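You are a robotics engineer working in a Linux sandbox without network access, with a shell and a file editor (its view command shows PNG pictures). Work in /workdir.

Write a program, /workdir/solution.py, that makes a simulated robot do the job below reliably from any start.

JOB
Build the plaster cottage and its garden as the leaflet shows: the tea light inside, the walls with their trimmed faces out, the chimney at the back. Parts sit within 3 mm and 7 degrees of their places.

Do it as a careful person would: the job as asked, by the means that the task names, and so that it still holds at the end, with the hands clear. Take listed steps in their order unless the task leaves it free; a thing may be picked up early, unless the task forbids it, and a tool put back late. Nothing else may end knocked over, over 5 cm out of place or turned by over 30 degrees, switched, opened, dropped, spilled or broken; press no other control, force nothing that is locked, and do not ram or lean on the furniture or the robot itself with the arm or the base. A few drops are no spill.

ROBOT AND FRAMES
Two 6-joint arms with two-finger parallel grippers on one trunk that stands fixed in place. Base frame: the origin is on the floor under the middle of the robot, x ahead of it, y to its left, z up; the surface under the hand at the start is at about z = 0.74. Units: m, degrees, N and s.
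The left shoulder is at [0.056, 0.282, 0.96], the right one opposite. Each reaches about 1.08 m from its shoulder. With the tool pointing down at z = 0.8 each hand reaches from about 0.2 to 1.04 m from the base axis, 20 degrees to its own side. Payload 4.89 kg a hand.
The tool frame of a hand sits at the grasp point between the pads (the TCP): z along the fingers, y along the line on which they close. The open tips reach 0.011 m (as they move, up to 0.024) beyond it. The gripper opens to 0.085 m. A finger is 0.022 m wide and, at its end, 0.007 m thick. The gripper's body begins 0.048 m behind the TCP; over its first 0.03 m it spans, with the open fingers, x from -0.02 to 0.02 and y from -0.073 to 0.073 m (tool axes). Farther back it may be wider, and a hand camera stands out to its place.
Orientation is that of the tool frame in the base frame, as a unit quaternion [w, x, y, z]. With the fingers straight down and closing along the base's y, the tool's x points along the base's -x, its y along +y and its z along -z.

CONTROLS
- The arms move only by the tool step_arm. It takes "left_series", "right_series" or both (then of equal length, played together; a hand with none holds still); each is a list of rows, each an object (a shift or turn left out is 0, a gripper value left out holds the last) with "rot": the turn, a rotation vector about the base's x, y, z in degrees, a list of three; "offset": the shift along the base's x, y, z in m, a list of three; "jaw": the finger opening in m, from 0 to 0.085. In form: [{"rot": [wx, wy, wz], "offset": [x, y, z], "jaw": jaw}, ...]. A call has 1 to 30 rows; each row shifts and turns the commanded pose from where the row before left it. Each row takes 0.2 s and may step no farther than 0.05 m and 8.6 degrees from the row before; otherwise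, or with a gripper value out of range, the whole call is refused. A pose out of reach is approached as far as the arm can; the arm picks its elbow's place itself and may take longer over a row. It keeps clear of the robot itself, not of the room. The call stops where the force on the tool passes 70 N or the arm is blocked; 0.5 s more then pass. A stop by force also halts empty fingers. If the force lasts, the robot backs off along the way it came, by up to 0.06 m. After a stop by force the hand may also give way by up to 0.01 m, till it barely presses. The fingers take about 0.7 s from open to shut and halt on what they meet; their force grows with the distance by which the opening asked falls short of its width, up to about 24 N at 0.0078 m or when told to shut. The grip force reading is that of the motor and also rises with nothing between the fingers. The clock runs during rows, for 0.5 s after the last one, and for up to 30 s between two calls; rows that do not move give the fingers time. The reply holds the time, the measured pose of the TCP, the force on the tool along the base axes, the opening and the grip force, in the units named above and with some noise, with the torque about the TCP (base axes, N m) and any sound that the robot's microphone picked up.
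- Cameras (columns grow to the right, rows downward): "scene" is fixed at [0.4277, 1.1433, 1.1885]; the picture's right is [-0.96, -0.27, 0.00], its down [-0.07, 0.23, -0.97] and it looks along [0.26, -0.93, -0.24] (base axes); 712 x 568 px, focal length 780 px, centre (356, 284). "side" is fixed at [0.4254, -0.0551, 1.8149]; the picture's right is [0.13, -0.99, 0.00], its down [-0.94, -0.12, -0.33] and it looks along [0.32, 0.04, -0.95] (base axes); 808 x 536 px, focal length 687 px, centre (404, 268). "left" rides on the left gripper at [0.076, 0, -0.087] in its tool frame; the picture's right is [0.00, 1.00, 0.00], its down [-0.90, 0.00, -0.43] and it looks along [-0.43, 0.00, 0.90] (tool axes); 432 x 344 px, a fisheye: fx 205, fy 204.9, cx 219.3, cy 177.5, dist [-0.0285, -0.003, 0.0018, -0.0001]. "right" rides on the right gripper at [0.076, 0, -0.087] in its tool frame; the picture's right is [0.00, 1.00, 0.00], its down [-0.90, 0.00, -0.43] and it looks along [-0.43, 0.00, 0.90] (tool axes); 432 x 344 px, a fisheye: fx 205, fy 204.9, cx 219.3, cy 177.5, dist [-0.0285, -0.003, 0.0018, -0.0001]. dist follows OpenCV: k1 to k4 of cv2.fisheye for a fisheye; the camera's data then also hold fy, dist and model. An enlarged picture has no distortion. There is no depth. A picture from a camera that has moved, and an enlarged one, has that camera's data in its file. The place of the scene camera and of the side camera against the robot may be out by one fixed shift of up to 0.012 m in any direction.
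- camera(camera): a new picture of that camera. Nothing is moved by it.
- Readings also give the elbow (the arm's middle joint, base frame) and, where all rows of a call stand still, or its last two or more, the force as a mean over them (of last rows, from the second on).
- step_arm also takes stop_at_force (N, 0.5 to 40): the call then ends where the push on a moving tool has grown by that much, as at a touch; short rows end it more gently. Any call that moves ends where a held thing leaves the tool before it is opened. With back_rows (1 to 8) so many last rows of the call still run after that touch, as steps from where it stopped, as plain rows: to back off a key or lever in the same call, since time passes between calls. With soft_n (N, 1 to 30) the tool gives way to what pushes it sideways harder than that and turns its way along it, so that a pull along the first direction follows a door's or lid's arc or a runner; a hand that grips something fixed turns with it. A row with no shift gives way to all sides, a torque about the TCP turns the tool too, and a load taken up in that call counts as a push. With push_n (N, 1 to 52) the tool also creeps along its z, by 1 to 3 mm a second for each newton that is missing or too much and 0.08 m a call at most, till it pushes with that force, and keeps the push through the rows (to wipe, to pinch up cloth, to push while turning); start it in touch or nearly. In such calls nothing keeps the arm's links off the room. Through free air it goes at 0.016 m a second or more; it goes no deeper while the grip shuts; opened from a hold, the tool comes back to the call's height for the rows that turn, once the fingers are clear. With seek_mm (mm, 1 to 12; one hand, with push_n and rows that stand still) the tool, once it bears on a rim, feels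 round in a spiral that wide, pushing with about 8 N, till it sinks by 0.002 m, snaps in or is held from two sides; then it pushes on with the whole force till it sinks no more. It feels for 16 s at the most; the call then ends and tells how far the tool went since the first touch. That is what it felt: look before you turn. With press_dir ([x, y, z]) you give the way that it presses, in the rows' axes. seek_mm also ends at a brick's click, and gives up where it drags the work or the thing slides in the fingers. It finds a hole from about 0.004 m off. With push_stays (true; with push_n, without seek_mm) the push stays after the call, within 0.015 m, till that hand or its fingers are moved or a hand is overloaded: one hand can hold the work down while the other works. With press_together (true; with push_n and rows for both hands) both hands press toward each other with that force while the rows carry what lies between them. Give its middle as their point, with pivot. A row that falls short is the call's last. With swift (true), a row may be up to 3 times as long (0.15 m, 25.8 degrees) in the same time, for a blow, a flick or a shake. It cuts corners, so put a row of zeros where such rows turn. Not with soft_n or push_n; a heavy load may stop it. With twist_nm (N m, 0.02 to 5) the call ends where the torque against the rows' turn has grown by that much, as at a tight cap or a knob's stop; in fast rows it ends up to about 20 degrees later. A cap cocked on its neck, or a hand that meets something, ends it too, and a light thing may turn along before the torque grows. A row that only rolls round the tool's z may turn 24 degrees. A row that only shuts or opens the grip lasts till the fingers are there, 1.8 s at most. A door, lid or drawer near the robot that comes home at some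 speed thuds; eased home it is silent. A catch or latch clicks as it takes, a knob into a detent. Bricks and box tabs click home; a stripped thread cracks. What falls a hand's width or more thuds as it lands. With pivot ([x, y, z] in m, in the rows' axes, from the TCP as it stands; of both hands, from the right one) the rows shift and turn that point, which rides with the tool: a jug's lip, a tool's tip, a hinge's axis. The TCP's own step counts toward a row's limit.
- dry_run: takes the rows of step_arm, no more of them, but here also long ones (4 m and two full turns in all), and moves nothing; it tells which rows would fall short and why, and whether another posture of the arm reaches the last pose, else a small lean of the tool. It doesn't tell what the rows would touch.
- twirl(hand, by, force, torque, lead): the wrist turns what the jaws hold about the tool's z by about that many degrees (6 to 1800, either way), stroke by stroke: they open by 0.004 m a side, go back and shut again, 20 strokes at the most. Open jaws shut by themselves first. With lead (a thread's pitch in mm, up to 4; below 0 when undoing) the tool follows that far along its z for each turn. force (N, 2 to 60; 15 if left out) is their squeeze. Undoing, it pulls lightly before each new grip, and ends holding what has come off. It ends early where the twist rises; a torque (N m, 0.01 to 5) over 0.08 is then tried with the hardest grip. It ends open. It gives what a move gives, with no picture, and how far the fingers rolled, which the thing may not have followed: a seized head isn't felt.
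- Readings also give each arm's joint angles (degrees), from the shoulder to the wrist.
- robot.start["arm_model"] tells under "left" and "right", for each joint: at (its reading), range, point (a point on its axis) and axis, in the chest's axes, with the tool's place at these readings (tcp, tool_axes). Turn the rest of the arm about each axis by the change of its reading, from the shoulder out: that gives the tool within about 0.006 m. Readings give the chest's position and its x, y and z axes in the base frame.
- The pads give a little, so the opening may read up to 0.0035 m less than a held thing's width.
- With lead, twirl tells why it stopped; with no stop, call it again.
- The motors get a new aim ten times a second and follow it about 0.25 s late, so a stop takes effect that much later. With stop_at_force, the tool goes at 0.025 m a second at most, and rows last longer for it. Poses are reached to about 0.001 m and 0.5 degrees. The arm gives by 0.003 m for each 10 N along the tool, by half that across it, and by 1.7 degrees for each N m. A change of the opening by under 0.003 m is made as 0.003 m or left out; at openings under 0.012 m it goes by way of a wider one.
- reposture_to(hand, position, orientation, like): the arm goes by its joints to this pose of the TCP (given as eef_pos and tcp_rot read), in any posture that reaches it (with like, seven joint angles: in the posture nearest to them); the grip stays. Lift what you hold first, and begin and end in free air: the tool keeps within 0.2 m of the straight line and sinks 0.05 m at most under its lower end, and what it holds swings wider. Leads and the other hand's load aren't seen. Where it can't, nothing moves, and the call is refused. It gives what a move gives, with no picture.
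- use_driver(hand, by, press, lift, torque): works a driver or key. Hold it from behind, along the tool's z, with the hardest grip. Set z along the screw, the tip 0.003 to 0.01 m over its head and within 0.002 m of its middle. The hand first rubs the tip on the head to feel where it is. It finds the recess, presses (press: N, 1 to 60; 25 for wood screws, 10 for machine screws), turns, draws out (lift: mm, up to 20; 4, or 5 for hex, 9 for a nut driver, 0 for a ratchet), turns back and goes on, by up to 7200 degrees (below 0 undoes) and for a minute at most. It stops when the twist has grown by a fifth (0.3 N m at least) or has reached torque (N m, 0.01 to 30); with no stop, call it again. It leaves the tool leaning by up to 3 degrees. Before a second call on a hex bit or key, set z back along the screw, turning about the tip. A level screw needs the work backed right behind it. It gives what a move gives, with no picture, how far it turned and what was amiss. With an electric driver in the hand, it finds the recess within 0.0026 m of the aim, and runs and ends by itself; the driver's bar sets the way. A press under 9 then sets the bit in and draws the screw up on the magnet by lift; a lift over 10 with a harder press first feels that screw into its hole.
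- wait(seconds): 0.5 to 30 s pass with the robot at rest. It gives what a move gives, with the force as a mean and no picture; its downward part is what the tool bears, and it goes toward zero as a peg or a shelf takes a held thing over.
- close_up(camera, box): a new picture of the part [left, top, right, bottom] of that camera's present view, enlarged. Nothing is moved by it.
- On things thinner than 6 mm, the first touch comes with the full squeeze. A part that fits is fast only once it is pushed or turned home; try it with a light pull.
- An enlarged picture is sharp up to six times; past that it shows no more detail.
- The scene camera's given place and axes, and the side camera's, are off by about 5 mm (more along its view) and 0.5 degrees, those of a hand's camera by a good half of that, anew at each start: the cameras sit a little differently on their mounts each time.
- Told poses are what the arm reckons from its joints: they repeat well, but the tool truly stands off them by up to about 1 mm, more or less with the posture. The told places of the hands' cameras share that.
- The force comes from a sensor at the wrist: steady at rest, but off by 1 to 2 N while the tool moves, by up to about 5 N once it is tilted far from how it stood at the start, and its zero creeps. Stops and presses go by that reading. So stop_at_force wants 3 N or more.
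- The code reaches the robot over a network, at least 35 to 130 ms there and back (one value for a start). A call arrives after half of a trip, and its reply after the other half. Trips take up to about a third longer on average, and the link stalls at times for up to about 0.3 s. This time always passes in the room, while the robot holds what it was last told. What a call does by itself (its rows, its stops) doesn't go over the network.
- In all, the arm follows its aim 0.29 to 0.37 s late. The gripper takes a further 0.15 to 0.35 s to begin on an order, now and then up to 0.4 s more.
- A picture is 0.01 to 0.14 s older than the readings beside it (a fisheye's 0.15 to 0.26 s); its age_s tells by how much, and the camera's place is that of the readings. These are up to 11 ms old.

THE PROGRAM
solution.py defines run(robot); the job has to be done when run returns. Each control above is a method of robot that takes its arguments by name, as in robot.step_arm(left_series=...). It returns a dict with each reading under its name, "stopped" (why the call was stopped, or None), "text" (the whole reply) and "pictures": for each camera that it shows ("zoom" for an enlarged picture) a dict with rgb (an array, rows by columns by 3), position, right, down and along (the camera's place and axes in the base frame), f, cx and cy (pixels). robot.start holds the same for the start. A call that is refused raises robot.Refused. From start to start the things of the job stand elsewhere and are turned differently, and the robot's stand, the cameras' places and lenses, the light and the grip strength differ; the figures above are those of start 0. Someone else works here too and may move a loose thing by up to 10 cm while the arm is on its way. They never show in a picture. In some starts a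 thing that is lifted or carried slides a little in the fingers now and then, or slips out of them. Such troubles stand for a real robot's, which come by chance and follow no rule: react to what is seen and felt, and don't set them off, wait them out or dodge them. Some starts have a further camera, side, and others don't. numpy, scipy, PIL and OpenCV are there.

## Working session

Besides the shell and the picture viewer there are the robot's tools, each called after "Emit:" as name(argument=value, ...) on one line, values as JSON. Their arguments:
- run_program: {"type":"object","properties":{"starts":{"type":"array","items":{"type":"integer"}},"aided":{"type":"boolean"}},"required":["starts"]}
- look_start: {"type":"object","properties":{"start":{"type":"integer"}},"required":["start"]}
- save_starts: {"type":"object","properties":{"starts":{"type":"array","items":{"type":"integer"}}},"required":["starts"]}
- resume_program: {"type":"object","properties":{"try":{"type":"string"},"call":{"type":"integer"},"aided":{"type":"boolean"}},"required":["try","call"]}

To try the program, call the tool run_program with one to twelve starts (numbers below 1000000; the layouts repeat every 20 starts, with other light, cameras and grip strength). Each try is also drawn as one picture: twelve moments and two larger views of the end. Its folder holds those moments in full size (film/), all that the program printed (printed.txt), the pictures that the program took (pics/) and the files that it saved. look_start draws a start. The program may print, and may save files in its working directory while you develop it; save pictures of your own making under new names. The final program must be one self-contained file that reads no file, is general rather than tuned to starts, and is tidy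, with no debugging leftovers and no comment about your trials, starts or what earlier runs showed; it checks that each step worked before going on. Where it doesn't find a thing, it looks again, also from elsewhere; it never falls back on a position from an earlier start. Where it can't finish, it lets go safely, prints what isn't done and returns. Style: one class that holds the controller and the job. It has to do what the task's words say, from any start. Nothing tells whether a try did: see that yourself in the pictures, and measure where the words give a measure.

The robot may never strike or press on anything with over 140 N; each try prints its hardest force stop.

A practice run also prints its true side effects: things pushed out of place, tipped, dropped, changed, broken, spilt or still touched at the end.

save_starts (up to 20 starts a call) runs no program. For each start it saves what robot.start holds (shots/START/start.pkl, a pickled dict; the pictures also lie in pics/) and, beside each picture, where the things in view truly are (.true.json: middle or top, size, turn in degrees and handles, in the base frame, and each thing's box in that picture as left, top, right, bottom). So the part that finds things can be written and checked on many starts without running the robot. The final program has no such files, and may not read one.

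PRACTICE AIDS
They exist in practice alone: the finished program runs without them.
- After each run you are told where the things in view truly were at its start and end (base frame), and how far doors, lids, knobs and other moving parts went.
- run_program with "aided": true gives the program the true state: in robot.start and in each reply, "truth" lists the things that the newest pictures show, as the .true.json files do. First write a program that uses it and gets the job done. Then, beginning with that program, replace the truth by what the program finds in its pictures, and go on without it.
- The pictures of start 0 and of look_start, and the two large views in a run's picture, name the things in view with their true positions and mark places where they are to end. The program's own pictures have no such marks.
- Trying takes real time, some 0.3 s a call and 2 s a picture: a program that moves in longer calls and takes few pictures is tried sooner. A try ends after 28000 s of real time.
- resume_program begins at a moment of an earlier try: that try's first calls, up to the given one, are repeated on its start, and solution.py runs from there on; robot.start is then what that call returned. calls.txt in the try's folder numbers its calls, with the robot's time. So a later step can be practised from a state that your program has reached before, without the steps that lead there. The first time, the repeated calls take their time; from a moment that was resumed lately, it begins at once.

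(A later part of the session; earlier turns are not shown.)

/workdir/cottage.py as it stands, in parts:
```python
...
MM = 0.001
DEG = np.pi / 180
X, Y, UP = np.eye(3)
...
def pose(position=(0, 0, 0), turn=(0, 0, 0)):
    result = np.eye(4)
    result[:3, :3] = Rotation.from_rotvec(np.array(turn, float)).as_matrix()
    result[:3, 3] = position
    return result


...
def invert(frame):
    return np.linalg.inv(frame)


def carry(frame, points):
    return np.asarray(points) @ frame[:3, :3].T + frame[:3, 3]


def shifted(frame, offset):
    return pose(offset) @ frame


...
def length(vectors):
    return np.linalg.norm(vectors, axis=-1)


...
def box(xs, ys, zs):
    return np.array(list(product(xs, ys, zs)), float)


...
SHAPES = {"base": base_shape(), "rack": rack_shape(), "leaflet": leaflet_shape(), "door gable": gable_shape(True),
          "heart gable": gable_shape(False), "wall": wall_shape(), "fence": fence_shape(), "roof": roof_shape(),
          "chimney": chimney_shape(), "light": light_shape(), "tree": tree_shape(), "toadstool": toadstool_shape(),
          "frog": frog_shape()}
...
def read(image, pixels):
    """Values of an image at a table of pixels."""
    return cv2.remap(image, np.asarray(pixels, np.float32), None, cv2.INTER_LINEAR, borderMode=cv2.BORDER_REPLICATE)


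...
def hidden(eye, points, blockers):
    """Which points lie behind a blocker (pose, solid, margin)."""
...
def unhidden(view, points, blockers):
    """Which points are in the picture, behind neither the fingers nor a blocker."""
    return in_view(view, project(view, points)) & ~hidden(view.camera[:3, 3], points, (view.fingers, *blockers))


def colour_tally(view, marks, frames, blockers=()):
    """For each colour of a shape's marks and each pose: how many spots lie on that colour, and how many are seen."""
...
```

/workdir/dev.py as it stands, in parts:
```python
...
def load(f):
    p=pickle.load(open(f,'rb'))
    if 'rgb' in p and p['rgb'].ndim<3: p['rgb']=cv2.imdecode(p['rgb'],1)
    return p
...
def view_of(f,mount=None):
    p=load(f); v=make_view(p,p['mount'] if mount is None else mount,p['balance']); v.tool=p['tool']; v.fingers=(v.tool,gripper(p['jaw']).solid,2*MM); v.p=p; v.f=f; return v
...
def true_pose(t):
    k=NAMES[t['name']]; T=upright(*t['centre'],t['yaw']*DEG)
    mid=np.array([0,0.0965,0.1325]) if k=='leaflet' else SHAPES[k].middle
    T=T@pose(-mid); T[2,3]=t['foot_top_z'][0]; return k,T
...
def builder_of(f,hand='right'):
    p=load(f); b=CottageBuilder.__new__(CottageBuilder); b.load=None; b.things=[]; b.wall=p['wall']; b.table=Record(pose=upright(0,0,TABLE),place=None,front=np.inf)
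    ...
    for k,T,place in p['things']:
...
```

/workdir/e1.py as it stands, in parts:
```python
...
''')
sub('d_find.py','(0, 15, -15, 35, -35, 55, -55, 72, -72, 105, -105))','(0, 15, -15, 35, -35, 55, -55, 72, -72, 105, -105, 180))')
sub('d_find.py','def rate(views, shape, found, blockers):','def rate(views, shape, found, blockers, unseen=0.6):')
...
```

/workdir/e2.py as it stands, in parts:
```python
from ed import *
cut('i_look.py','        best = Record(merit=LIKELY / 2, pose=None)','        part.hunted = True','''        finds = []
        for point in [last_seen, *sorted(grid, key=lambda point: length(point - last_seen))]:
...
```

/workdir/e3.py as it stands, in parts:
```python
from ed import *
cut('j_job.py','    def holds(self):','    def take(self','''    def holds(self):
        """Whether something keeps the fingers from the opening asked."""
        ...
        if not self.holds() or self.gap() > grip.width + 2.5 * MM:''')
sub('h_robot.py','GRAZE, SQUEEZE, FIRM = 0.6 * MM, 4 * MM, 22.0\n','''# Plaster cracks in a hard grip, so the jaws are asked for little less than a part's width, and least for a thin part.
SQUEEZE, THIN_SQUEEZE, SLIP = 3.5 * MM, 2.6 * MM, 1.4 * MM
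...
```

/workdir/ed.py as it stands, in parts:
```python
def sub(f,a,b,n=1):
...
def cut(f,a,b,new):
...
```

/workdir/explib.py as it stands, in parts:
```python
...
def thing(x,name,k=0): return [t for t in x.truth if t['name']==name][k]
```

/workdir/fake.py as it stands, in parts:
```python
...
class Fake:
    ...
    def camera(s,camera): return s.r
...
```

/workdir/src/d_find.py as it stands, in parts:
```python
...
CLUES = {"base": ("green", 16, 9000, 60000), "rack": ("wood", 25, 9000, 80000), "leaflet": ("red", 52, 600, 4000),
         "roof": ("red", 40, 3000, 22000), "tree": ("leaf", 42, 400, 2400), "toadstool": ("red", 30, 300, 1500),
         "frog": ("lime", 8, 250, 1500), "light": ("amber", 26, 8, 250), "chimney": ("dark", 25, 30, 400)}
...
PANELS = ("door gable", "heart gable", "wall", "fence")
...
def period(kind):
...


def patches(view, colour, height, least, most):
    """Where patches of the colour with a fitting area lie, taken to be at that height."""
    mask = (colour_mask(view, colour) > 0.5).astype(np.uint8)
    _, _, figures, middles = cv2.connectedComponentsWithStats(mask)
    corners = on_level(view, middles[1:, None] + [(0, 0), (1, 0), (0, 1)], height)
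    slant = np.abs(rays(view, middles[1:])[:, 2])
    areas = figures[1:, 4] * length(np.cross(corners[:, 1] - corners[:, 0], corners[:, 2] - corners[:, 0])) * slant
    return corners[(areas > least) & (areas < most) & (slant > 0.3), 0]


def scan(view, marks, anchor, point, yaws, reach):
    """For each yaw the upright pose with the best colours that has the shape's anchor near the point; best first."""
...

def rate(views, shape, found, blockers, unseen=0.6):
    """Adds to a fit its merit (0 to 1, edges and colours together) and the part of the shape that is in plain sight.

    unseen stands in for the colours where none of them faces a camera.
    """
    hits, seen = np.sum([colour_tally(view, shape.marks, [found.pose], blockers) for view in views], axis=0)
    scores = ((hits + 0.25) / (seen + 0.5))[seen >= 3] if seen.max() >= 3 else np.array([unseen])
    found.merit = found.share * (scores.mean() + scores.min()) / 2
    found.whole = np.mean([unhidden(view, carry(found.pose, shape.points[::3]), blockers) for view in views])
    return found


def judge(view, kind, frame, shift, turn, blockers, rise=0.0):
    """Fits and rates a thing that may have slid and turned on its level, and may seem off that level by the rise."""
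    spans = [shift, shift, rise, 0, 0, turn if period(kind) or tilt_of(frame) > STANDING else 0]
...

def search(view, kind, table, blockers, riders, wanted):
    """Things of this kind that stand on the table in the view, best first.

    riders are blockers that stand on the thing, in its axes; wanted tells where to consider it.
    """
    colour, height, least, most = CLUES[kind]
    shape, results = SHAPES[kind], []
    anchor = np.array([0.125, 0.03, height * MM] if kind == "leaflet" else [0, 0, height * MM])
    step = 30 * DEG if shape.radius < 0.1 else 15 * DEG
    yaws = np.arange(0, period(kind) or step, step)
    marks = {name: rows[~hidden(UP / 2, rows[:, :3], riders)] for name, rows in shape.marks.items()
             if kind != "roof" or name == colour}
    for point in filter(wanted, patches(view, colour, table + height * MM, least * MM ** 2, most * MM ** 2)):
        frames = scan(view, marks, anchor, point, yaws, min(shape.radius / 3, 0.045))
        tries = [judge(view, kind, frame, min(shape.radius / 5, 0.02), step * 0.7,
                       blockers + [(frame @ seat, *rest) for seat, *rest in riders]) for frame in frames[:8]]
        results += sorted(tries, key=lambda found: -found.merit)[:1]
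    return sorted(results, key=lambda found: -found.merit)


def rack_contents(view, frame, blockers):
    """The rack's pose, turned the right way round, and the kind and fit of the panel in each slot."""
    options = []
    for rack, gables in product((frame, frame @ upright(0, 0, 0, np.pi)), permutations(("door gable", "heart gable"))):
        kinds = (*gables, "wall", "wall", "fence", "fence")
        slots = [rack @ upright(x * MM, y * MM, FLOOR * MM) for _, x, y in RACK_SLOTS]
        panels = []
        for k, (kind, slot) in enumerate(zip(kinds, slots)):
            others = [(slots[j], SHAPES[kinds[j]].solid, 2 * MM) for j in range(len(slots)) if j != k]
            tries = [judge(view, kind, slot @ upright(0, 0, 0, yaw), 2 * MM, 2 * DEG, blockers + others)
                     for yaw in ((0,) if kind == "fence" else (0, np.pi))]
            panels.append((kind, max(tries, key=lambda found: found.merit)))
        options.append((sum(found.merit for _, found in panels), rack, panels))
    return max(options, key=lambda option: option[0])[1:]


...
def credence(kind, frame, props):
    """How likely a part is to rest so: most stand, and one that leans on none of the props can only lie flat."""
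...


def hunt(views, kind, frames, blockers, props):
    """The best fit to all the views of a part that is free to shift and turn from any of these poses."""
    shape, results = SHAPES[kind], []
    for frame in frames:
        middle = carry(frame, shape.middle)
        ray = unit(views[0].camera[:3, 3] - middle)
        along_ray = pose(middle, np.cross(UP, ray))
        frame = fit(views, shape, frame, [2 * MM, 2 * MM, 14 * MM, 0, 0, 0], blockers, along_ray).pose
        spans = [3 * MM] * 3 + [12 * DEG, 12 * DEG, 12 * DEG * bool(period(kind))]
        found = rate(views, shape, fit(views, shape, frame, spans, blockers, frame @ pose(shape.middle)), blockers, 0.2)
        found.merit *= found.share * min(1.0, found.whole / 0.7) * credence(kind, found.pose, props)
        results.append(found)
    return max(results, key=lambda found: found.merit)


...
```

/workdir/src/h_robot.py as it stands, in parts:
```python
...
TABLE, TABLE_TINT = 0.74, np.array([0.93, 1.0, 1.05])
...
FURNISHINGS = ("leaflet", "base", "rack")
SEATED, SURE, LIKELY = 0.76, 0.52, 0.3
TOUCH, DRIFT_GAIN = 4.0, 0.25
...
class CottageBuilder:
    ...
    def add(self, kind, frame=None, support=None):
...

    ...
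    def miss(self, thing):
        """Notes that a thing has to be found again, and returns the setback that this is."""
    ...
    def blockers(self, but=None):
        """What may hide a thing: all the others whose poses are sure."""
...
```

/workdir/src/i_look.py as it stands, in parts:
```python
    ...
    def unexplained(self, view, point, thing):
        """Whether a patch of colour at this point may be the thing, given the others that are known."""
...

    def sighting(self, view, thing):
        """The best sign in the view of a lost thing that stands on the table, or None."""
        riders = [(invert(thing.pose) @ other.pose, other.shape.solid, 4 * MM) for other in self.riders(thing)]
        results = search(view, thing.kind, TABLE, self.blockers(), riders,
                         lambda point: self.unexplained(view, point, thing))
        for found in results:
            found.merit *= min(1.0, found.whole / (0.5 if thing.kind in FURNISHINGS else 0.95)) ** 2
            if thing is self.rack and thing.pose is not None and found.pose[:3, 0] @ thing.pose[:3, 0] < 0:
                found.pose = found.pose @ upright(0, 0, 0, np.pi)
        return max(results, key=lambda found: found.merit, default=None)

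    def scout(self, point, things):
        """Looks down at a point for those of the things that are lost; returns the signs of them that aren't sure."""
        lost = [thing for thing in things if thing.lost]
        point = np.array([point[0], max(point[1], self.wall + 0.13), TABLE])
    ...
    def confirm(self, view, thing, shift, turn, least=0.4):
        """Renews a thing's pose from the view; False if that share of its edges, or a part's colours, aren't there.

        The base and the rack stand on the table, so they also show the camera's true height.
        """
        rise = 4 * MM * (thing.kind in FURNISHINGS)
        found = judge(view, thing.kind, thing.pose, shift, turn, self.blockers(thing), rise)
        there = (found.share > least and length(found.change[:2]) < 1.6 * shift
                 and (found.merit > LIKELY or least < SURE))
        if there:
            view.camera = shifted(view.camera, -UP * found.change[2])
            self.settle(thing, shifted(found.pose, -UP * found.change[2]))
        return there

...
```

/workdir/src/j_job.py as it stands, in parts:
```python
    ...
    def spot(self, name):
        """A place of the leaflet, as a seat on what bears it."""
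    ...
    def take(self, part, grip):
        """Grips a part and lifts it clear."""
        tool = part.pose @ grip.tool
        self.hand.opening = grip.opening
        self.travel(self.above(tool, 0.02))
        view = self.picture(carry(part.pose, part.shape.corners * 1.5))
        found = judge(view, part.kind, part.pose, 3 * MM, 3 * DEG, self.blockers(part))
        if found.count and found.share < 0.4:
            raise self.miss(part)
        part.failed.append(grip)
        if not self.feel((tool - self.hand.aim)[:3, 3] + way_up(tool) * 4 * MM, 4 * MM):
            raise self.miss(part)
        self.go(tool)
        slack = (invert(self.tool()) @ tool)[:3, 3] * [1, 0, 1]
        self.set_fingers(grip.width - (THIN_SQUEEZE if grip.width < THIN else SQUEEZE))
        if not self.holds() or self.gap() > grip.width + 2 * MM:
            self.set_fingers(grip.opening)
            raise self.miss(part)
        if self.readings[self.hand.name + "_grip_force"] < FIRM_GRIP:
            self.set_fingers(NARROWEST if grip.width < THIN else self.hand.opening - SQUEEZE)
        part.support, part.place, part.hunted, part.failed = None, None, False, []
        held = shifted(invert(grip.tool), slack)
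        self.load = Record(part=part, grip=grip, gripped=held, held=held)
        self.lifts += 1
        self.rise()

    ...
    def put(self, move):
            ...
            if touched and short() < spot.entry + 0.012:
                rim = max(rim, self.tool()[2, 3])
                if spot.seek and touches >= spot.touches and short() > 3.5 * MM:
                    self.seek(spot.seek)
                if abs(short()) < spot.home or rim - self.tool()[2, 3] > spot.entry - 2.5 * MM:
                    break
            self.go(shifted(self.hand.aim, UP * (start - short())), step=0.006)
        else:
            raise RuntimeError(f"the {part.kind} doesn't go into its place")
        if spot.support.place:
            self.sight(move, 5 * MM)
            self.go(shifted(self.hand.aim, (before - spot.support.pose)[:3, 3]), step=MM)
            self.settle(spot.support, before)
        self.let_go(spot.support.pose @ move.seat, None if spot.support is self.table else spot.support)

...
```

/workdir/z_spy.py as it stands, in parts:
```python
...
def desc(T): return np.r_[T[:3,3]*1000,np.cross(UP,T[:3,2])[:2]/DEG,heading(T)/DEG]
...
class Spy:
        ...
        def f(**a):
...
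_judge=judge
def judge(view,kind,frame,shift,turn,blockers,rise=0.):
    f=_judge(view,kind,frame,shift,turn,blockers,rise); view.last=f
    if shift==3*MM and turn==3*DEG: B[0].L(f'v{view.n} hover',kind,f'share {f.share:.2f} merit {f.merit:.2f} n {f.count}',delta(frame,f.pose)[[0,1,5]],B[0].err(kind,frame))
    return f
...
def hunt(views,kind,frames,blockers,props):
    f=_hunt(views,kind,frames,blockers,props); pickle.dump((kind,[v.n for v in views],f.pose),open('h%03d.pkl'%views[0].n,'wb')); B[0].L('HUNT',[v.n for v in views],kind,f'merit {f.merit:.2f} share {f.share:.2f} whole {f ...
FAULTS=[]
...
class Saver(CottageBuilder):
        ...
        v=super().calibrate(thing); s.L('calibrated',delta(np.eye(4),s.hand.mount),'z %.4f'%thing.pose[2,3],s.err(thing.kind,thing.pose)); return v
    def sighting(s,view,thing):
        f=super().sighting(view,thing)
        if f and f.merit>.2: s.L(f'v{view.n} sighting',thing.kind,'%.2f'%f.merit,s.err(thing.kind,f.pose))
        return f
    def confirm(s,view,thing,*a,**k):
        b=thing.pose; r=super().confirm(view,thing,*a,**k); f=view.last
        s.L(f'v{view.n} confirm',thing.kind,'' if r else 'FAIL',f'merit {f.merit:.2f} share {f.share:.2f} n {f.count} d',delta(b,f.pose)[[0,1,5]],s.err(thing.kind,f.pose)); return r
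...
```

```bash
cd /workdir && grep -n "whole\|search(\|self.confirm(\|def confirm" src/*.py z_spy.py | cut -c1-190 && python3 - <<'E'
from ed import *
cut('d_find.py','def rate(views','def judge(','''def rate(views, shape, found, blockers, unseen=0.6):
    """Adds to a fit its merit, from 0 to 1; unseen stands in for the colours where none of them faces a camera."""
    hits, seen = np.sum([colour_tally(view, shape.marks, [found.pose], blockers) for view in views], axis=0)
    scores = ((hits + 0.25) / (seen + 0.5))[seen >= 3] if seen.max() >= 3 else np.array([unseen])
    found.merit = found.share * (scores.mean() + scores.min()) / 2
    return found


def in_sight(views, shape, frame, blockers):
    """The share of a shape that is in the pictures and behind nothing."""
    return np.mean([unhidden(view, carry(frame, shape.points[::3]), blockers) for view in views])


''')
cut('d_find.py','def search(view','def rack_contents','''def rough_poses(view, kind, table, riders, wanted):
    """Poses on the table at which a thing of this kind would give the view's colours.

    riders are blockers that stand on the thing, in its axes; wanted tells where to consider it.
    """
    colour, height, least, most = CLUES[kind]
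    shape = SHAPES[kind]
    anchor = np.array([0.125, 0.03, height * MM] if kind == "leaflet" else [0, 0, height * MM])
    yaws = np.arange(0, period(kind) or DEG, yaw_step(kind))
    marks = {name: rows[~hidden(UP / 2, rows[:, :3], riders)] for name, rows in shape.marks.items()
             if kind != "roof" or name == colour}
    points = filter(wanted, patches(view, colour, table + height * MM, least * MM ** 2, most * MM ** 2))
    return [frame for point in points
            for frame in scan(view, marks, anchor, point, yaws, min(shape.radius / 3, 0.045))[:8]]


def search(view, kind, frames, blockers, riders):
    """Fits from each of these rough poses; the best of a thing with riders are renewed, with those where they belong."""
    def fitted(frame):
        return judge(view, kind, frame, min(SHAPES[kind].radius / 5, 0.02), yaw_step(kind) * 0.7,
                     blockers + [(frame @ seat, *rest) for seat, *rest in riders])

    results = sorted(map(fitted, frames), key=lambda found: -found.share)
    return [fitted(found.pose) for found in results[:8]] if riders else results


''')
sub('d_find.py','''def patches(view''','''def yaw_step(kind):
    return 30 * DEG if SHAPES[kind].radius < 0.1 else 15 * DEG


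def patches(view''')
sub('d_find.py','''        found.merit *= found.share * min(1.0, found.whole / 0.7) * credence(kind, found.pose, props)
''','''        seen = min(1.0, in_sight(views, shape, found.pose, blockers) / 0.7)
        found.merit *= found.share * seen * credence(kind, found.pose, props)
''')
cut('i_look.py','    def sighting(','            if thing is self.rack','''    def sighting(self, view, thing):
        """The best sign in the view of a lost thing that stands on the table, or None.

        Riders break up a thing's patch of colour, so it is then also sought all round where it was last seen.
        """
        riders = [(invert(thing.pose) @ other.pose, other.shape.solid, 4 * MM) for other in self.riders(thing)]
        frames = rough_poses(view, thing.kind, TABLE, riders, lambda point: self.unexplained(view, point, thing))
        if riders:
            frames += [shifted(thing.pose, offset) for offset in box(*[np.linspace(-0.09, 0.09, 7)] * 2, [0])]
        results = search(view, thing.kind, frames, self.blockers(), riders)
        for found in results:
            seen = in_sight([view], thing.shape, found.pose, self.blockers())
            found.merit *= min(1.0, seen / (0.5 if thing.kind in FURNISHINGS else 0.95)) ** 2
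''')
cut('i_look.py','    def confirm(','        if there:','''    def confirm(self, view, thing, shift, turn, least=None):
        """Renews a thing's pose from the view; False if too few of its edges are there.

        Where the least share of them is given, the colours count too. The base and the rack stand on the table, so
        they also show the camera's true height.
        """
        furnishing = thing.kind in FURNISHINGS
        found = judge(view, thing.kind, thing.pose, shift, turn, self.blockers(thing), 4 * MM * furnishing)
        there = (found.share > (least or (UNMOVED if furnishing else GLIMPSED)) and length(found.change[:2]) < 1.6 * shift
                 and (found.merit > LIKELY or not least))
''')
sub('h_robot.py','SEATED, SURE, LIKELY = 0.76, 0.52, 0.3','SEATED, UNMOVED, SURE, GLIMPSED, LIKELY = 0.76, 0.62, 0.52, 0.4, 0.3')
sub('j_job.py','if found.count and found.share < 0.4:','if found.count and found.share < GLIMPSED:')
sub('j_job.py','''        else:
            raise RuntimeError(f"the {part.kind} doesn't go into its place")
''','''        else:
            if spot.support is self.base:
                self.miss(self.base)
            raise RuntimeError(f"the {part.kind} doesn't go into its place")
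''')
s=open('z_spy.py').read()
s=s.replace(" whole {f.whole:.2f}","")
open('z_spy.py','w').write(s)
E
awk 'length>120' src/*.py
cat > t72.py <<'E'
from t71 import *
from multiprocessing import Pool
def case(f):
    p=load(f); 
    if not p['truth'] or 'model' not in p or p.get('model')!='fisheye': return
    out=[]
    for kind,nm in (('base','garden base'),('rack','panel rack')):
        old=[T for k,T in p['lost'] if k==kind]
        if not old or old[0] is None: continue
        v=view_of(f); b=builder_of(f); b.add(kind,old[0]); th=b.things[-1]; setattr(b,kind,th)
        for t in b.things:
            if (t.place if kind=='base' else (t.kind in PANELS and not t.place and t.pose[2,3]>.745)): t.support=th
        if p['held']:
            for t in b.things:
                if t.kind==p['held'][0] and t.pose[2,3]>.8: t.support=None
        b.miss(th); tr=[t for t in p['truth'] if t['name']==nm]
        c=time.process_time(); r=b.sighting(v,th); c=time.process_time()-c
        e=desc(invert(true_pose(tr[0])[1])@r.pose)[[0,1,5]] if tr and r else None
        out.append(f'{f[5:]} {kind} riders {len(b.riders(th))} merit {r.merit if r else 0:.2f} err {e} {c:.1f}s')
    return out
if __name__=='__main__':
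    for o in Pool(2).map(case,sorted(glob.glob('runs/055_start*/v*.pkl'))):
        if o: print('\n'.join(o))
E
python3 t72.py
```

```text
src/c_vision.py:182:    """The step that best moves the samples to their targets, while the prior keeps the whole change small."""
src/d_find.py:61:    found.whole = np.mean([unhidden(view, carry(found.pose, shape.points[::3]), blockers) for view in views])
src/d_find.py:71:def search(view, kind, table, blockers, riders, wanted):
src/d_find.py:204:        found.merit *= found.share * min(1.0, found.whole / 0.7) * credence(kind, found.pose, props)
src/i_look.py:98:        results = search(view, thing.kind, TABLE, self.blockers(), riders,
src/i_look.py:101:            found.merit *= min(1.0, found.whole / (0.5 if thing.kind in FURNISHINGS else 0.95)) ** 2
src/i_look.py:148:            if length(thing.pose[:3, 3] - centre) < HUNT_RADIUS and not self.confirm(views[0], thing, 8 * MM, 8 * DEG):
src/i_look.py:209:    def confirm(self, view, thing, shift, turn, least=0.4):
src/i_look.py:231:                lost = part.support if part.support and not self.confirm(view, part.support, 8 * MM, 3 * DEG) else part
src/i_look.py:232:                if lost is part and self.confirm(view, part, *play, least):
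src/j_job.py:123:        if support is not self.table and not self.confirm(view, support, shift, shift / 0.15):
src/j_job.py:207:    # ------------------------------------------------------------ the whole job
z_spy.py:28:    f=_hunt(views,kind,frames,blockers,props); pickle.dump((kind,[v.n for v in views],f.pose),open('h%03d.pkl'%views[0].n,'wb')); B[0].L('HUNT',[v.n for v in views],kind,f'merit 
z_spy.py:57:    def confirm(s,view,thing,*a,**k):
    """Fits from each of these rough poses; the best of a thing with riders are renewed, with those where they belong."""
        there = (found.share > (least or (UNMOVED if furnishing else GLIMPSED)) and length(found.change[:2]) < 1.6 * shift
055_start120/v041.pkl rack riders 5 merit 0.95 err [-1.56  0.3  -0.39] 5.0s
055_start120/v089.pkl base riders 8 merit 0.93 err [ 0.44  0.52 -0.44] 9.4s
055_start120/v115.pkl base riders 12 merit 0.90 err [-0.37  0.35 -0.22] 8.5s
055_start145/v034.pkl rack riders 6 merit 0.86 err [-0.12 -1.32  0.19] 5.1s
055_start145/v044.pkl base riders 2 merit 0.94 err [-0.17 -0.89  0.08] 9.2s
055_start145/v045.pkl base riders 2 merit 0.95 err [-0.67 -1.37  0.09] 10.3s
055_start145/v106.pkl base riders 11 merit 0.91 err [-0.14 -0.82 -0.03] 7.7s
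055_start145/v107.pkl base riders 11 merit 0.91 err [-0.46  0.07  0.12] 6.8s
055_start148/v049.pkl base riders 3 merit 0.96 err [-0.34 -0.37  0.25] 8.8s
055_start150/v021.pkl base riders 0 merit 0.92 err [-0.35  0.13  0.21] 0.6s
055_start150/v074.pkl base riders 5 merit 0.78 err [ 0.09 -0.55  0.16] 6.6s
055_start150/v075.pkl base riders 5 merit 0.80 err [-0.01  0.1   0.1 ] 7.2s
055_start150/v110.pkl rack riders 2 merit 0.95 err [-0.05 -0.55 -0.04] 5.7s
055_start151/v021.pkl base riders 0 merit 0.95 err [-0.73  0.4   0.1 ] 0.7s
055_start151/v049.pkl rack riders 4 merit 0.89 err [-0.31 -1.05 -0.38] 5.5s
055_start151/v058.pkl base riders 4 merit 0.95 err [-1.33  0.11  0.21] 7.7s
055_start151/v059.pkl base riders 4 merit 0.96 err [-1.57 -0.32  0.21] 9.6s
055_start153/v030.pkl rack riders 6 merit 0.97 err [-2.04 -1.84  0.34] 5.9s
055_start153/v034.pkl base riders 1 merit 0.78 err [ 0.64 -0.48 -0.32] 9.8s
055_start153/v035.pkl base riders 1 merit 0.79 err [ 0.49 -1.06 -0.16] 9.3s
055_start153/v113.pkl base riders 12 merit 0.96 err [0.37 1.65 1.67] 7.7s
055_start153/v114.pkl base riders 12 merit 0.91 err [1.84 1.1  1.46] 6.4s
055_start153/v115.pkl base riders 12 merit 0.70 err [-2.5   2.06  1.69] 6.6s
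055_start153/v116.pkl base riders 12 merit 0.85 err [3.34 5.35 1.63] 7.2s
055_start153/v117.pkl base riders 12 merit 0.97 err [0.15 1.68 1.75] 6.5s
055_start153/v118.pkl base riders 12 merit 0.90 err [-0.87 -4.73  1.52] 8.2s
055_start153/v119.pkl base riders 12 merit 0.90 err [0.27 6.82 1.65] 7.8s
055_start153/v120.pkl base riders 12 merit 0.91 err [-4.14 -2.76  1.58] 5.6s
055_start153/v121.pkl base riders 12 merit 0.90 err [ 8.1  10.05  1.42] 7.2s
055_start153/v122.pkl base riders 12 merit 0.97 err [0.06 1.43 1.64] 6.8s
055_start153/v123.pkl base riders 12 merit 0.81 err [ 0.46 10.67  1.78] 4.8s
055_start153/v124.pkl base riders 12 merit 0.94 err [ 6.96 10.59  1.38] 7.1s
055_start153/v125.pkl base riders 12 merit 0.73 err [ 0.38 10.99  1.77] 4.6s
055_start153/v131.pkl base riders 12 merit 0.97 err [-0.18  1.76  1.75] 6.5s
055_start153/v132.pkl base riders 12 merit 0.90 err [1.73 1.03 1.48] 6.0s
055_start153/v133.pkl base riders 12 merit 0.95 err [-3.11  0.47  1.76] 6.1s
055_start153/v134.pkl base riders 12 merit 0.87 err [2.93 5.79 1.56] 6.4s
055_start153/v135.pkl base riders 12 merit 0.98 err [-0.19  1.51  1.69] 6.1s
055_start153/v136.pkl base riders 12 merit 0.88 err [0.28 7.38 1.82] 7.7s
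055_start153/v137.pkl base riders 12 merit 0.98 err [0.06 2.15 1.74] 6.4s
055_start153/v138.pkl base riders 12 merit 0.90 err [-0.71 -4.73  1.49] 8.5s
055_start153/v139.pkl base riders 12 merit 0.89 err [-4.47 -2.79  1.57] 6.2s
055_start153/v140.pkl base riders 12 merit 0.89 err [ 7.71 11.86  1.22] 7.0s
055_start153/v141.pkl base riders 12 merit 0.98 err [-0.17  1.57  1.66] 6.0s
055_start153/v142.pkl base riders 12 merit 0.79 err [ 0.57 10.67  1.54] 4.2s
055_start153/v143.pkl base riders 12 merit 0.92 err [ 6.94 10.57  1.28] 6.3s
055_start153/v144.pkl base riders 12 merit 0.96 err [1.2  0.11 1.53] 6.4s
055_start153/v145.pkl base riders 12 merit 0.79 err [-2.37 13.24  1.52] 4.3s
055_start153/v151.pkl base riders 12 merit 0.97 err [-0.02  1.95  1.84] 6.1s
055_start153/v152.pkl base riders 12 merit 0.90 err [1.69 0.9  1.41] 6.2s
055_start153/v153.pkl base riders 12 merit 0.75 err [-2.62  2.18  1.72] 6.5s
055_start153/v154.pkl base riders 12 merit 0.86 err [2.94 6.65 1.51] 6.3s
055_start153/v155.pkl base riders 12 merit 0.97 err [-0.49  1.29  1.71] 6.8s
055_start153/v156.pkl base riders 12 merit 0.89 err [0.39 7.16 1.89] 7.8s
055_start153/v157.pkl base riders 12 merit 0.98 err [2.82 2.07 1.77] 6.4s
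055_start153/v158.pkl base riders 12 merit 0.91 err [-0.34 -4.8   1.54] 8.6s
055_start153/v159.pkl base riders 12 merit 0.90 err [-4.39 -2.98  1.61] 6.0s
055_start153/v160.pkl base riders 12 merit 0.86 err [8.16 9.41 1.41] 7.4s
055_start153/v161.pkl base riders 12 merit 0.97 err [-0.19  1.66  1.75] 6.8s
055_start153/v162.pkl base riders 12 merit 0.83 err [ 0.93 10.06  1.55] 5.0s
055_start153/v163.pkl base riders 12 merit 0.93 err [ 7.25 10.22  1.31] 7.4s
055_start153/v164.pkl base riders 12 merit 0.76 err [ 0.41 10.    1.63] 4.6s
055_start156/v049.pkl rack riders 3 merit 0.96 err [0.04 1.62 0.  ] 6.8s
055_start156/v072.pkl base riders 5 merit 0.84 err [-0.48  0.74 -0.44] 8.6s
055_start156/v093.pkl base riders 8 merit 0.94 err [-0.7   0.41 -0.37] 8.0s
055_start170/v057.pkl base riders 5 merit 0.03 err [-0.3   0.34  1.55] 4.4s
055_start170/v058.pkl base riders 5 merit 0.01 err [-114.66  -35.76    2.24] 2.5s
055_start170/v059.pkl base riders 5 merit 0.95 err [-0.48  0.11  0.2 ] 8.2s
055_start170/v091.pkl base riders 9 merit 0.93 err [ 1.06 -0.08  0.31] 8.4s
055_start170/v106.pkl rack riders 2 merit 0.92 err [-0.13 -0.22 -0.39] 7.8s
```

```bash
cd /workdir && grep -h "calibrated" runs/05[345]*/log.txt | cut -c1-150; grep "confirm base" runs/055_start153/log.txt | awk '{print $1,$3,$4,$(NF-2)}' | tr '\n' ';'; head -30 runs/055_start153/log.txt | cut -c1-170
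```

```text
30s c17 r calibrated [-3.5  1.2  7.  -0.3  0.  -0.1] z 0.7400 err [-0.1  0.3  0. ] yaw 0.1 tilt 0
62s c40 l calibrated [ 1.7  2.2  4.3 -0.   0.   0.1] z 0.7400 err [-0.5  0.3  0. ] yaw -0.3 tilt 0
31s c19 r calibrated [ 1.4  1.1 -1.6  0.   0.2  0.1] z 0.7400 err [-0.2 -0.4  0. ] yaw -0.6 tilt 0
69s c50 l calibrated [-1.4 -2.1  0.9  0.   0.5 -0.6] z 0.7400 err [ 0.8 -0.3  0. ] yaw 0.9 tilt 0
30s c17 r calibrated [ 2.6 -0.4  0.2  0.3 -0.3 -0.1] z 0.7400 err [-0.1  0.1  0. ] yaw -0.0 tilt 0
61s c40 l calibrated [-2.1  2.7  0.3  0.2  0.   0.1] z 0.7400 err [-0.1  0.9  0. ] yaw -0.1 tilt 0
54s c35 r calibrated [-0.7  1.4  0.1  0.   0.1  0.2] z 0.7400 err [ 0.  -0.2  0. ] yaw -0.2 tilt 0
88s c60 l calibrated [-0.7 -0.2  1.6 -0.   0.3 -0.5] z 0.7400 err [-0.4 -0.6  0. ] yaw 0.6 tilt 0
60s c37 r calibrated [ 1.4 -1.1 -1.4  0.1 -0.3  0.2] z 0.7400 err [-0.4  1.1  0. ] yaw -0.2 tilt 0
89s c56 l calibrated [-1.5  1.2  3.5  0.1  0.1 -0.3] z 0.7400 err [0.1 0.  0. ] yaw 0.3 tilt 0
31s c17 r calibrated [ 2.7 -1.  -0.8  0.2  0.1 -0.1] z 0.7400 err [-0.1 -0.3  0. ] yaw 0.3 tilt 0
65s c42 l calibrated [-0.4 -0.3  2.2 -0.1 -0.2 -0.2] z 0.7400 err [-1.  -0.3  0. ] yaw 0.0 tilt 0
30s c17 r calibrated [-0.3 -2.6  0.9 -0.1  0.1  0.2] z 0.7400 err [ 1.2 -0.9  0. ] yaw 0.1 tilt 0
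66s c44 l calibrated [-1.6  0.4  4.8 -0.   0.  -0.5] z 0.7400 err [0.  1.1 0. ] yaw 0.2 tilt 0
31s c19 r calibrated [-1.8 -3.1  1.7 -0.1 -0.2  0.3] z 0.7400 err [0.3 1.1 0. ] yaw -0.1 tilt 0
63s c42 l calibrated [ 1.1 -0.  -1.4 -0.3  0.3 -0.1] z 0.7400 err [-0.4  1.4  0. ] yaw -0.3 tilt 0
66s c37 r calibrated [-0.3 -0.5 -3.9  0.1 -0.1 -0.1] z 0.7400 err [ 0.1 -0.3  0. ] yaw -0.2 tilt 0
102s c62 l calibrated [-1.8 -5.1  3.9 -0.4  0.6 -0.6] z 0.7400 err [ 0.5 -1.   0. ] yaw 0.8 tilt 0
24s c15 r calibrated [-1.4 -0.9 -4.8 -0.   0.1  0.2] z 0.7400 err [0.  0.3 0. ] yaw -0.2 tilt 0
64s c46 l calibrated [-1.8  0.  -0.5 -0.3  0.4 -0.3] z 0.7400 err [0.1 0.1 0. ] yaw 0.6 tilt 0
30s c17 r calibrated [ 0.2 -1.  -0.2  0.1 -0.2  0.1] z 0.7400 err [0.1 0.7 0. ] yaw 0.2 tilt 0
68s c44 l calibrated [-0.9 -3.  -2.4 -0.3  0.3  0.2] z 0.7400 err [-0.3 -1.2  0. ] yaw -0.2 tilt 0
30s c17 r calibrated [ 0.3 -3.3 -4.  -0.1 -0.2  0.2] z 0.7400 err [-0.9  0.7  0. ] yaw 0.2 tilt 0
73s c50 l calibrated [ 0.4 -0.7  2.5  0.1  0.  -0.2] z 0.7400 err [0.1 1.6 0. ] yaw -0.0 tilt 0
34s c20 r calibrated [-1.1 -0.4 -2.9 -0.  -0.2  0.2] z 0.7400 err [0.3 0.6 0. ] yaw 0.0 tilt 0
78s c51 l calibrated [-3.2  4.2  1.1  0.2  0.1 -0.2] z 0.7400 err [-0.2 -0.7  0. ] yaw 0.2 tilt 0
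32s c19 r calibrated [-0.7  1.1  4.8  0.1 -0.6  0.2] z 0.7400 err [0.2 0.2 0. ] yaw 0.3 tilt 0
73s c50 l calibrated [-2.5 -0.6  2.4 -0.2 -0.  -0.3] z 0.7400 err [-0.2  0.3  0. ] yaw 0.3 tilt 0
30s c19 r calibrated [-1.1  0.5 -1.6 -0.4 -0.  -0.2] z 0.7400 err [-1.  -0.8  0. ] yaw 0.4 tilt 0
64s c44 l calibrated [-1.3  0.1  7.8 -0.1  0.3 -0.2] z 0.7400 err [-1.   0.6  0. ] yaw 0.5 tilt 0
30s c17 r calibrated [-2.6  0.3  5.  -0.6 -0.2  0.1] z 0.7400 err [-0.3 -0.1  0. ] yaw -0.1 tilt 0
64s c40 l calibrated [1.2 3.5 4.7 0.2 0.2 0. ] z 0.7400 err [-0.5  0.6  0. ] yaw -0.1 tilt 0
30s c17 r calibrated [-2.2  0.3  4.2 -0.1 -0.3  0.2] z 0.7400 err [ 0.7 -0.9  0. ] yaw 0.1 tilt 0
67s c44 l calibrated [-0.5  1.4 -0.8  0.3  0.2 -0.2] z 0.7400 err [0.3 0.5 0. ] yaw 0.2 tilt 0
55s c35 r calibrated [-0.9 -3.3  0.9  0.  -0.2  0.2] z 0.7400 err [-0.3  0.3  0. ] yaw 0.1 tilt 0
97s c66 l calibrated [ 1.2  1.1  0.4 -0.1  0.2  0.1] z 0.7400 err [-0.2 -0.4  0. ] yaw -0.6 tilt 0
32s c19 r calibrated [-0.7 -2.   0.5 -0.1  0.1 -0.1] z 0.7400 err [-0.6 -0.2  0. ] yaw -0.4 tilt 0
76s c54 l calibrated [ 2.1 -0.4 -3.3 -0.1  0.  -0.2] z 0.7400 err [-0.1  1.   0. ] yaw -0.3 tilt 0
61s c37 r calibrated [-1.9 -0.8 -1.1  0.1  0.  -0.2] z 0.7400 err [-0.8  0.7  0. ] yaw -0.0 tilt 0
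88s c56 l calibrated [-0.5  1.2 -0.2 -0.1  0.2 -0.8] z 0.7400 err [-0.2 -0.1  0. ] yaw 0.7 tilt 0
82s c41 r calibrated [-0.8  1.4 -1.9  0.1 -0.2  0.1] z 0.7400 err [-0.4  0.7  0. ] yaw 0.1 tilt 0
118s c68 l calibrated [-1.4 -1.4  8.2 -0.3  0.2 -0.7] z 0.7400 err [-1.1  0.1  0. ] yaw 1.3 tilt 0
30s c17 r calibrated [-3.7  0.2  6.5 -0.5  0.1 -0.1] z 0.7400 err [-0.4  0.2  0. ] yaw 0.1 tilt 0
62s c40 l calibrated [ 1.8  3.   5.2  0.2  0.1 -0.1] z 0.7400 err [-0.5  0.4  0. ] yaw -0.0 tilt 0
22s c15 r calibrated [ 1.6  1.1 -1.1  0.1 -0.1 -0.1] z 0.7400 err [-0.1  1.2  0. ] yaw 0.2 tilt 0
55s c38 l calibrated [ 1.8  3.8 -6.   0.2 -0.2 -0.1] z 0.7400 err [0.5 0.5 0. ] yaw -0.3 tilt 0
33s c19 r calibrated [ 0.6  2.3 -1.3  0.3  0.7 -1.1] z 0.7400 err [-0.7  0.1  0. ] yaw 0.7 tilt 0
72s c50 l calibrated [-1.2  1.   0.   0.6  0.4 -0.1] z 0.7400 err [0.5 0.1 0. ] yaw 0.5 tilt 0
32s c19 r calibrated [-0.  -1.3 -2.1  0.1 -0.   0.1] z 0.7400 err [0.3 1.  0. ] yaw -0.4 tilt 0
80s c54 l calibrated [ 1.6  0.6  2.9  0.3 -0.1  0.1] z 0.7400 err [1.8 0.1 0. ] yaw 0.0 tilt 0
29s c17 r calibrated [ 3.  -0.9  1.6  0.4 -0.4 -0.1] z 0.7400 err [-0.5 -0.2  0. ] yaw -0.1 tilt 0
61s c40 l calibrated [-1.9  2.   0.6  0.1 -0.1  0.2] z 0.7400 err [-0.1  0.9  0. ] yaw -0.3 tilt 0
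87s l v25 -0.4;89s l v26 -0.7;102s l v27 -0.4;129s l v33 -0.1;176s l v40 -0.3;178s l v41 -0.4;190s l v42 -0.4;218s l v45 -0.3;220s l v46 -0.3;230s l v47 -0.3;245s l v48 -0.2;262s l v51 -0.4;263s l v52 -0.3;286s l v53 0.6;308s l v56 0.7;310s l v57 0.6;319s l v58 0.6;342s l v59 0.7;344s l v60 0.6;345s l v61 0.8;347s l v62 0.6;349s l v63 0.7;376s r v66 1.5;378s r v67 1.5;392s r v68 1.7;459s r v82 1.8;461s r v83 1.7;475s r v84 1.9;521s r v92 1.6;523s r v93 1.6;536s r v94 1.6;552s r v97 1.6;554s r v98 1.7;575s r v99 1.6;597s r v102 2.0;598s r v103 1.7;613s r v104 1.8;642s r v107 1.7;644s r v108 1.7;659s r v109 1.8;688s r v112 4.0;771s r v130 1.7;854s r v150 1.7;934s r v169 1.6;936s r v170 1.7;950s r v171 1.7;952s r v172 1.4;956s r v174 1.8;958s r v175 1.7;960s r v176 1.8;962s r v177 1.7;964s r v178 1.8;966s r v179 1.8;MOVED [('chimney', 'chimney'), ('back gable', 'base'), ('right fence', 'base'), ('back gable', 'rack')]
7s c5 r v1 sighting base 0.79 err [ 1.  -4.2  0. ] yaw -0.5 tilt 0
7s c5 r v1 sighting rack 0.43 
7s c5 r v1 sighting leaflet 0.70 
10s c7 r v2 sighting base 0.81 err [ 0.9 -4.3  0. ] yaw -0.5 tilt 0
17s c10 l v3 sighting rack 0.65 err [ 2.7 -2.3  0. ] yaw 0.0 tilt 0
33s c19 r calibrated [ 0.6  2.3 -1.3  0.3  0.7 -1.1] z 0.7400 err [-0.7  0.1  0. ] yaw 0.7 tilt 0
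36s c21 r v8 sighting roof 0.82 err [-0.6  0.9  0. ] yaw 1.1 tilt 0
36s c21 r v8 sighting frog 0.82 err [-1.3 -2.9  0.1] yaw 3.7 tilt 0
36s c21 r v8 sighting chimney 0.93 err [ 0.7 -3.2  0.1] yaw 1.8 tilt 0
43s c27 r v11 sighting tree 0.89 err [-3.4 -0.5  0. ] yaw 0.0 tilt 0
48s c31 r v13 sighting tree 0.92 err [-0.1 -1.1  0. ] yaw -0.0 tilt 0
48s c31 r v13 sighting toadstool 0.65 err [-3.  -0.9  0. ] yaw 0.0 tilt 0
50s c33 r v14 sighting light 0.44 err [-2.4 -1.1 -0.5] yaw -0.0 tilt 0
51s c35 r v15 sighting light 0.43 err [-0.9 -0.6 -0.5] yaw -0.0 tilt 0
62s c42 l v18 sighting light 0.74 err [ 1.3 -2.5 -0.5] yaw -0.0 tilt 0
72s c50 l calibrated [-1.2  1.   0.   0.6  0.4 -0.1] z 0.7400 err [0.5 0.1 0. ] yaw 0.5 tilt 0
72s c50 l == PLAN tea light left  cost 0.7 [ -0.    0.   33.2   0.    0.  150. ] w 36 at [610.3   8.5 740.    0.    0.    0. ] cpu 0
77s c52 l v23 confirm light  merit 0.82 share 0.90 n 158 d [-1.1  1.4  0. ] err [ 0.2 -1.1 -0.5] yaw -0.0 tilt 0
78s c54 l v24 hover light share 0.82 merit 0.78 n 191 [0.3 0.  0. ] err [ 0.2 -1.1 -0.5] yaw -0.0 tilt 0
80s c55 l   feel True  [ 0.1  0.4 -0.2  0.   0.2 -0.1] [ 0.1 -0.3  0.1]
82s c57 l   squeeze 32.0 gap 35.5 force 7.7
83s c58 l   squeeze 28.5 gap 35.2 force 16.7
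83s c58 l   gripped light [-1.  -0.8  0.4] gap 35.2 16.7
87s c61 l v25   in hand light centre [0. 0.] foot 0.0 turn 0.0 true [-1.2 -0.8 -0. ] tilt 0
87s c61 l v25 confirm base  merit 0.96 share 0.98 n 419 d [ 1.4  0.3 -1.1] err [0.7 0.4 0.2] yaw -0.4 tilt 0
89s c63 l v26   in hand light centre [0. 0.] foot 0.0 turn 0.0 true [-0.7 -1.   0.1] tilt 0
89s c63 l v26 confirm base  merit 0.96 share 0.96 n 148 d [ 0.4 -0.8 -0.3] err [ 1.1 -0.4  0.9] yaw -0.7 tilt 0
91s c65 l   line 2 [ 0.  -0.2 -0.7] [-0.1  0.1  0.1] spare 55
96s c66 l   feel False load [ 0.  -0.4  6.5 -0.  -0.   0. ] [-0.2 -0.3  0.8]
```

```bash
cd /workdir && awk 'length>120 {print FILENAME": "FNR": "length}' src/*.py; wc -l src/*.py; cat mk.sh; cat ed.py
```

```text
src/d_find.py: 93: 121
src/i_look.py: 223: 122
   205 src/a_geom.py
   197 src/b_models.py
   327 src/c_vision.py
   230 src/d_find.py
   100 src/e_arm.py
   139 src/f_plan.py
   228 src/h_robot.py
   242 src/i_look.py
   298 src/j_job.py
  1966 total
#!/bin/bash
cd /workdir; cat src/[a-y]_*.py $1 > solution.py; python3 -c "import solution" && wc -l solution.py
def sub(f,a,b,n=1):
    f='src/'+f; s=open(f).read(); assert s.count(a)>=1,(f,a); open(f,'w').write(s.replace(a,b) if n==0 else s.replace(a,b,n))
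def cut(f,a,b,new):
    f='src/'+f; s=open(f).read(); i=s.index(a); j=s.index(b,i) if b else len(s); open(f,'w').write(s[:i]+new+s[j:])
```

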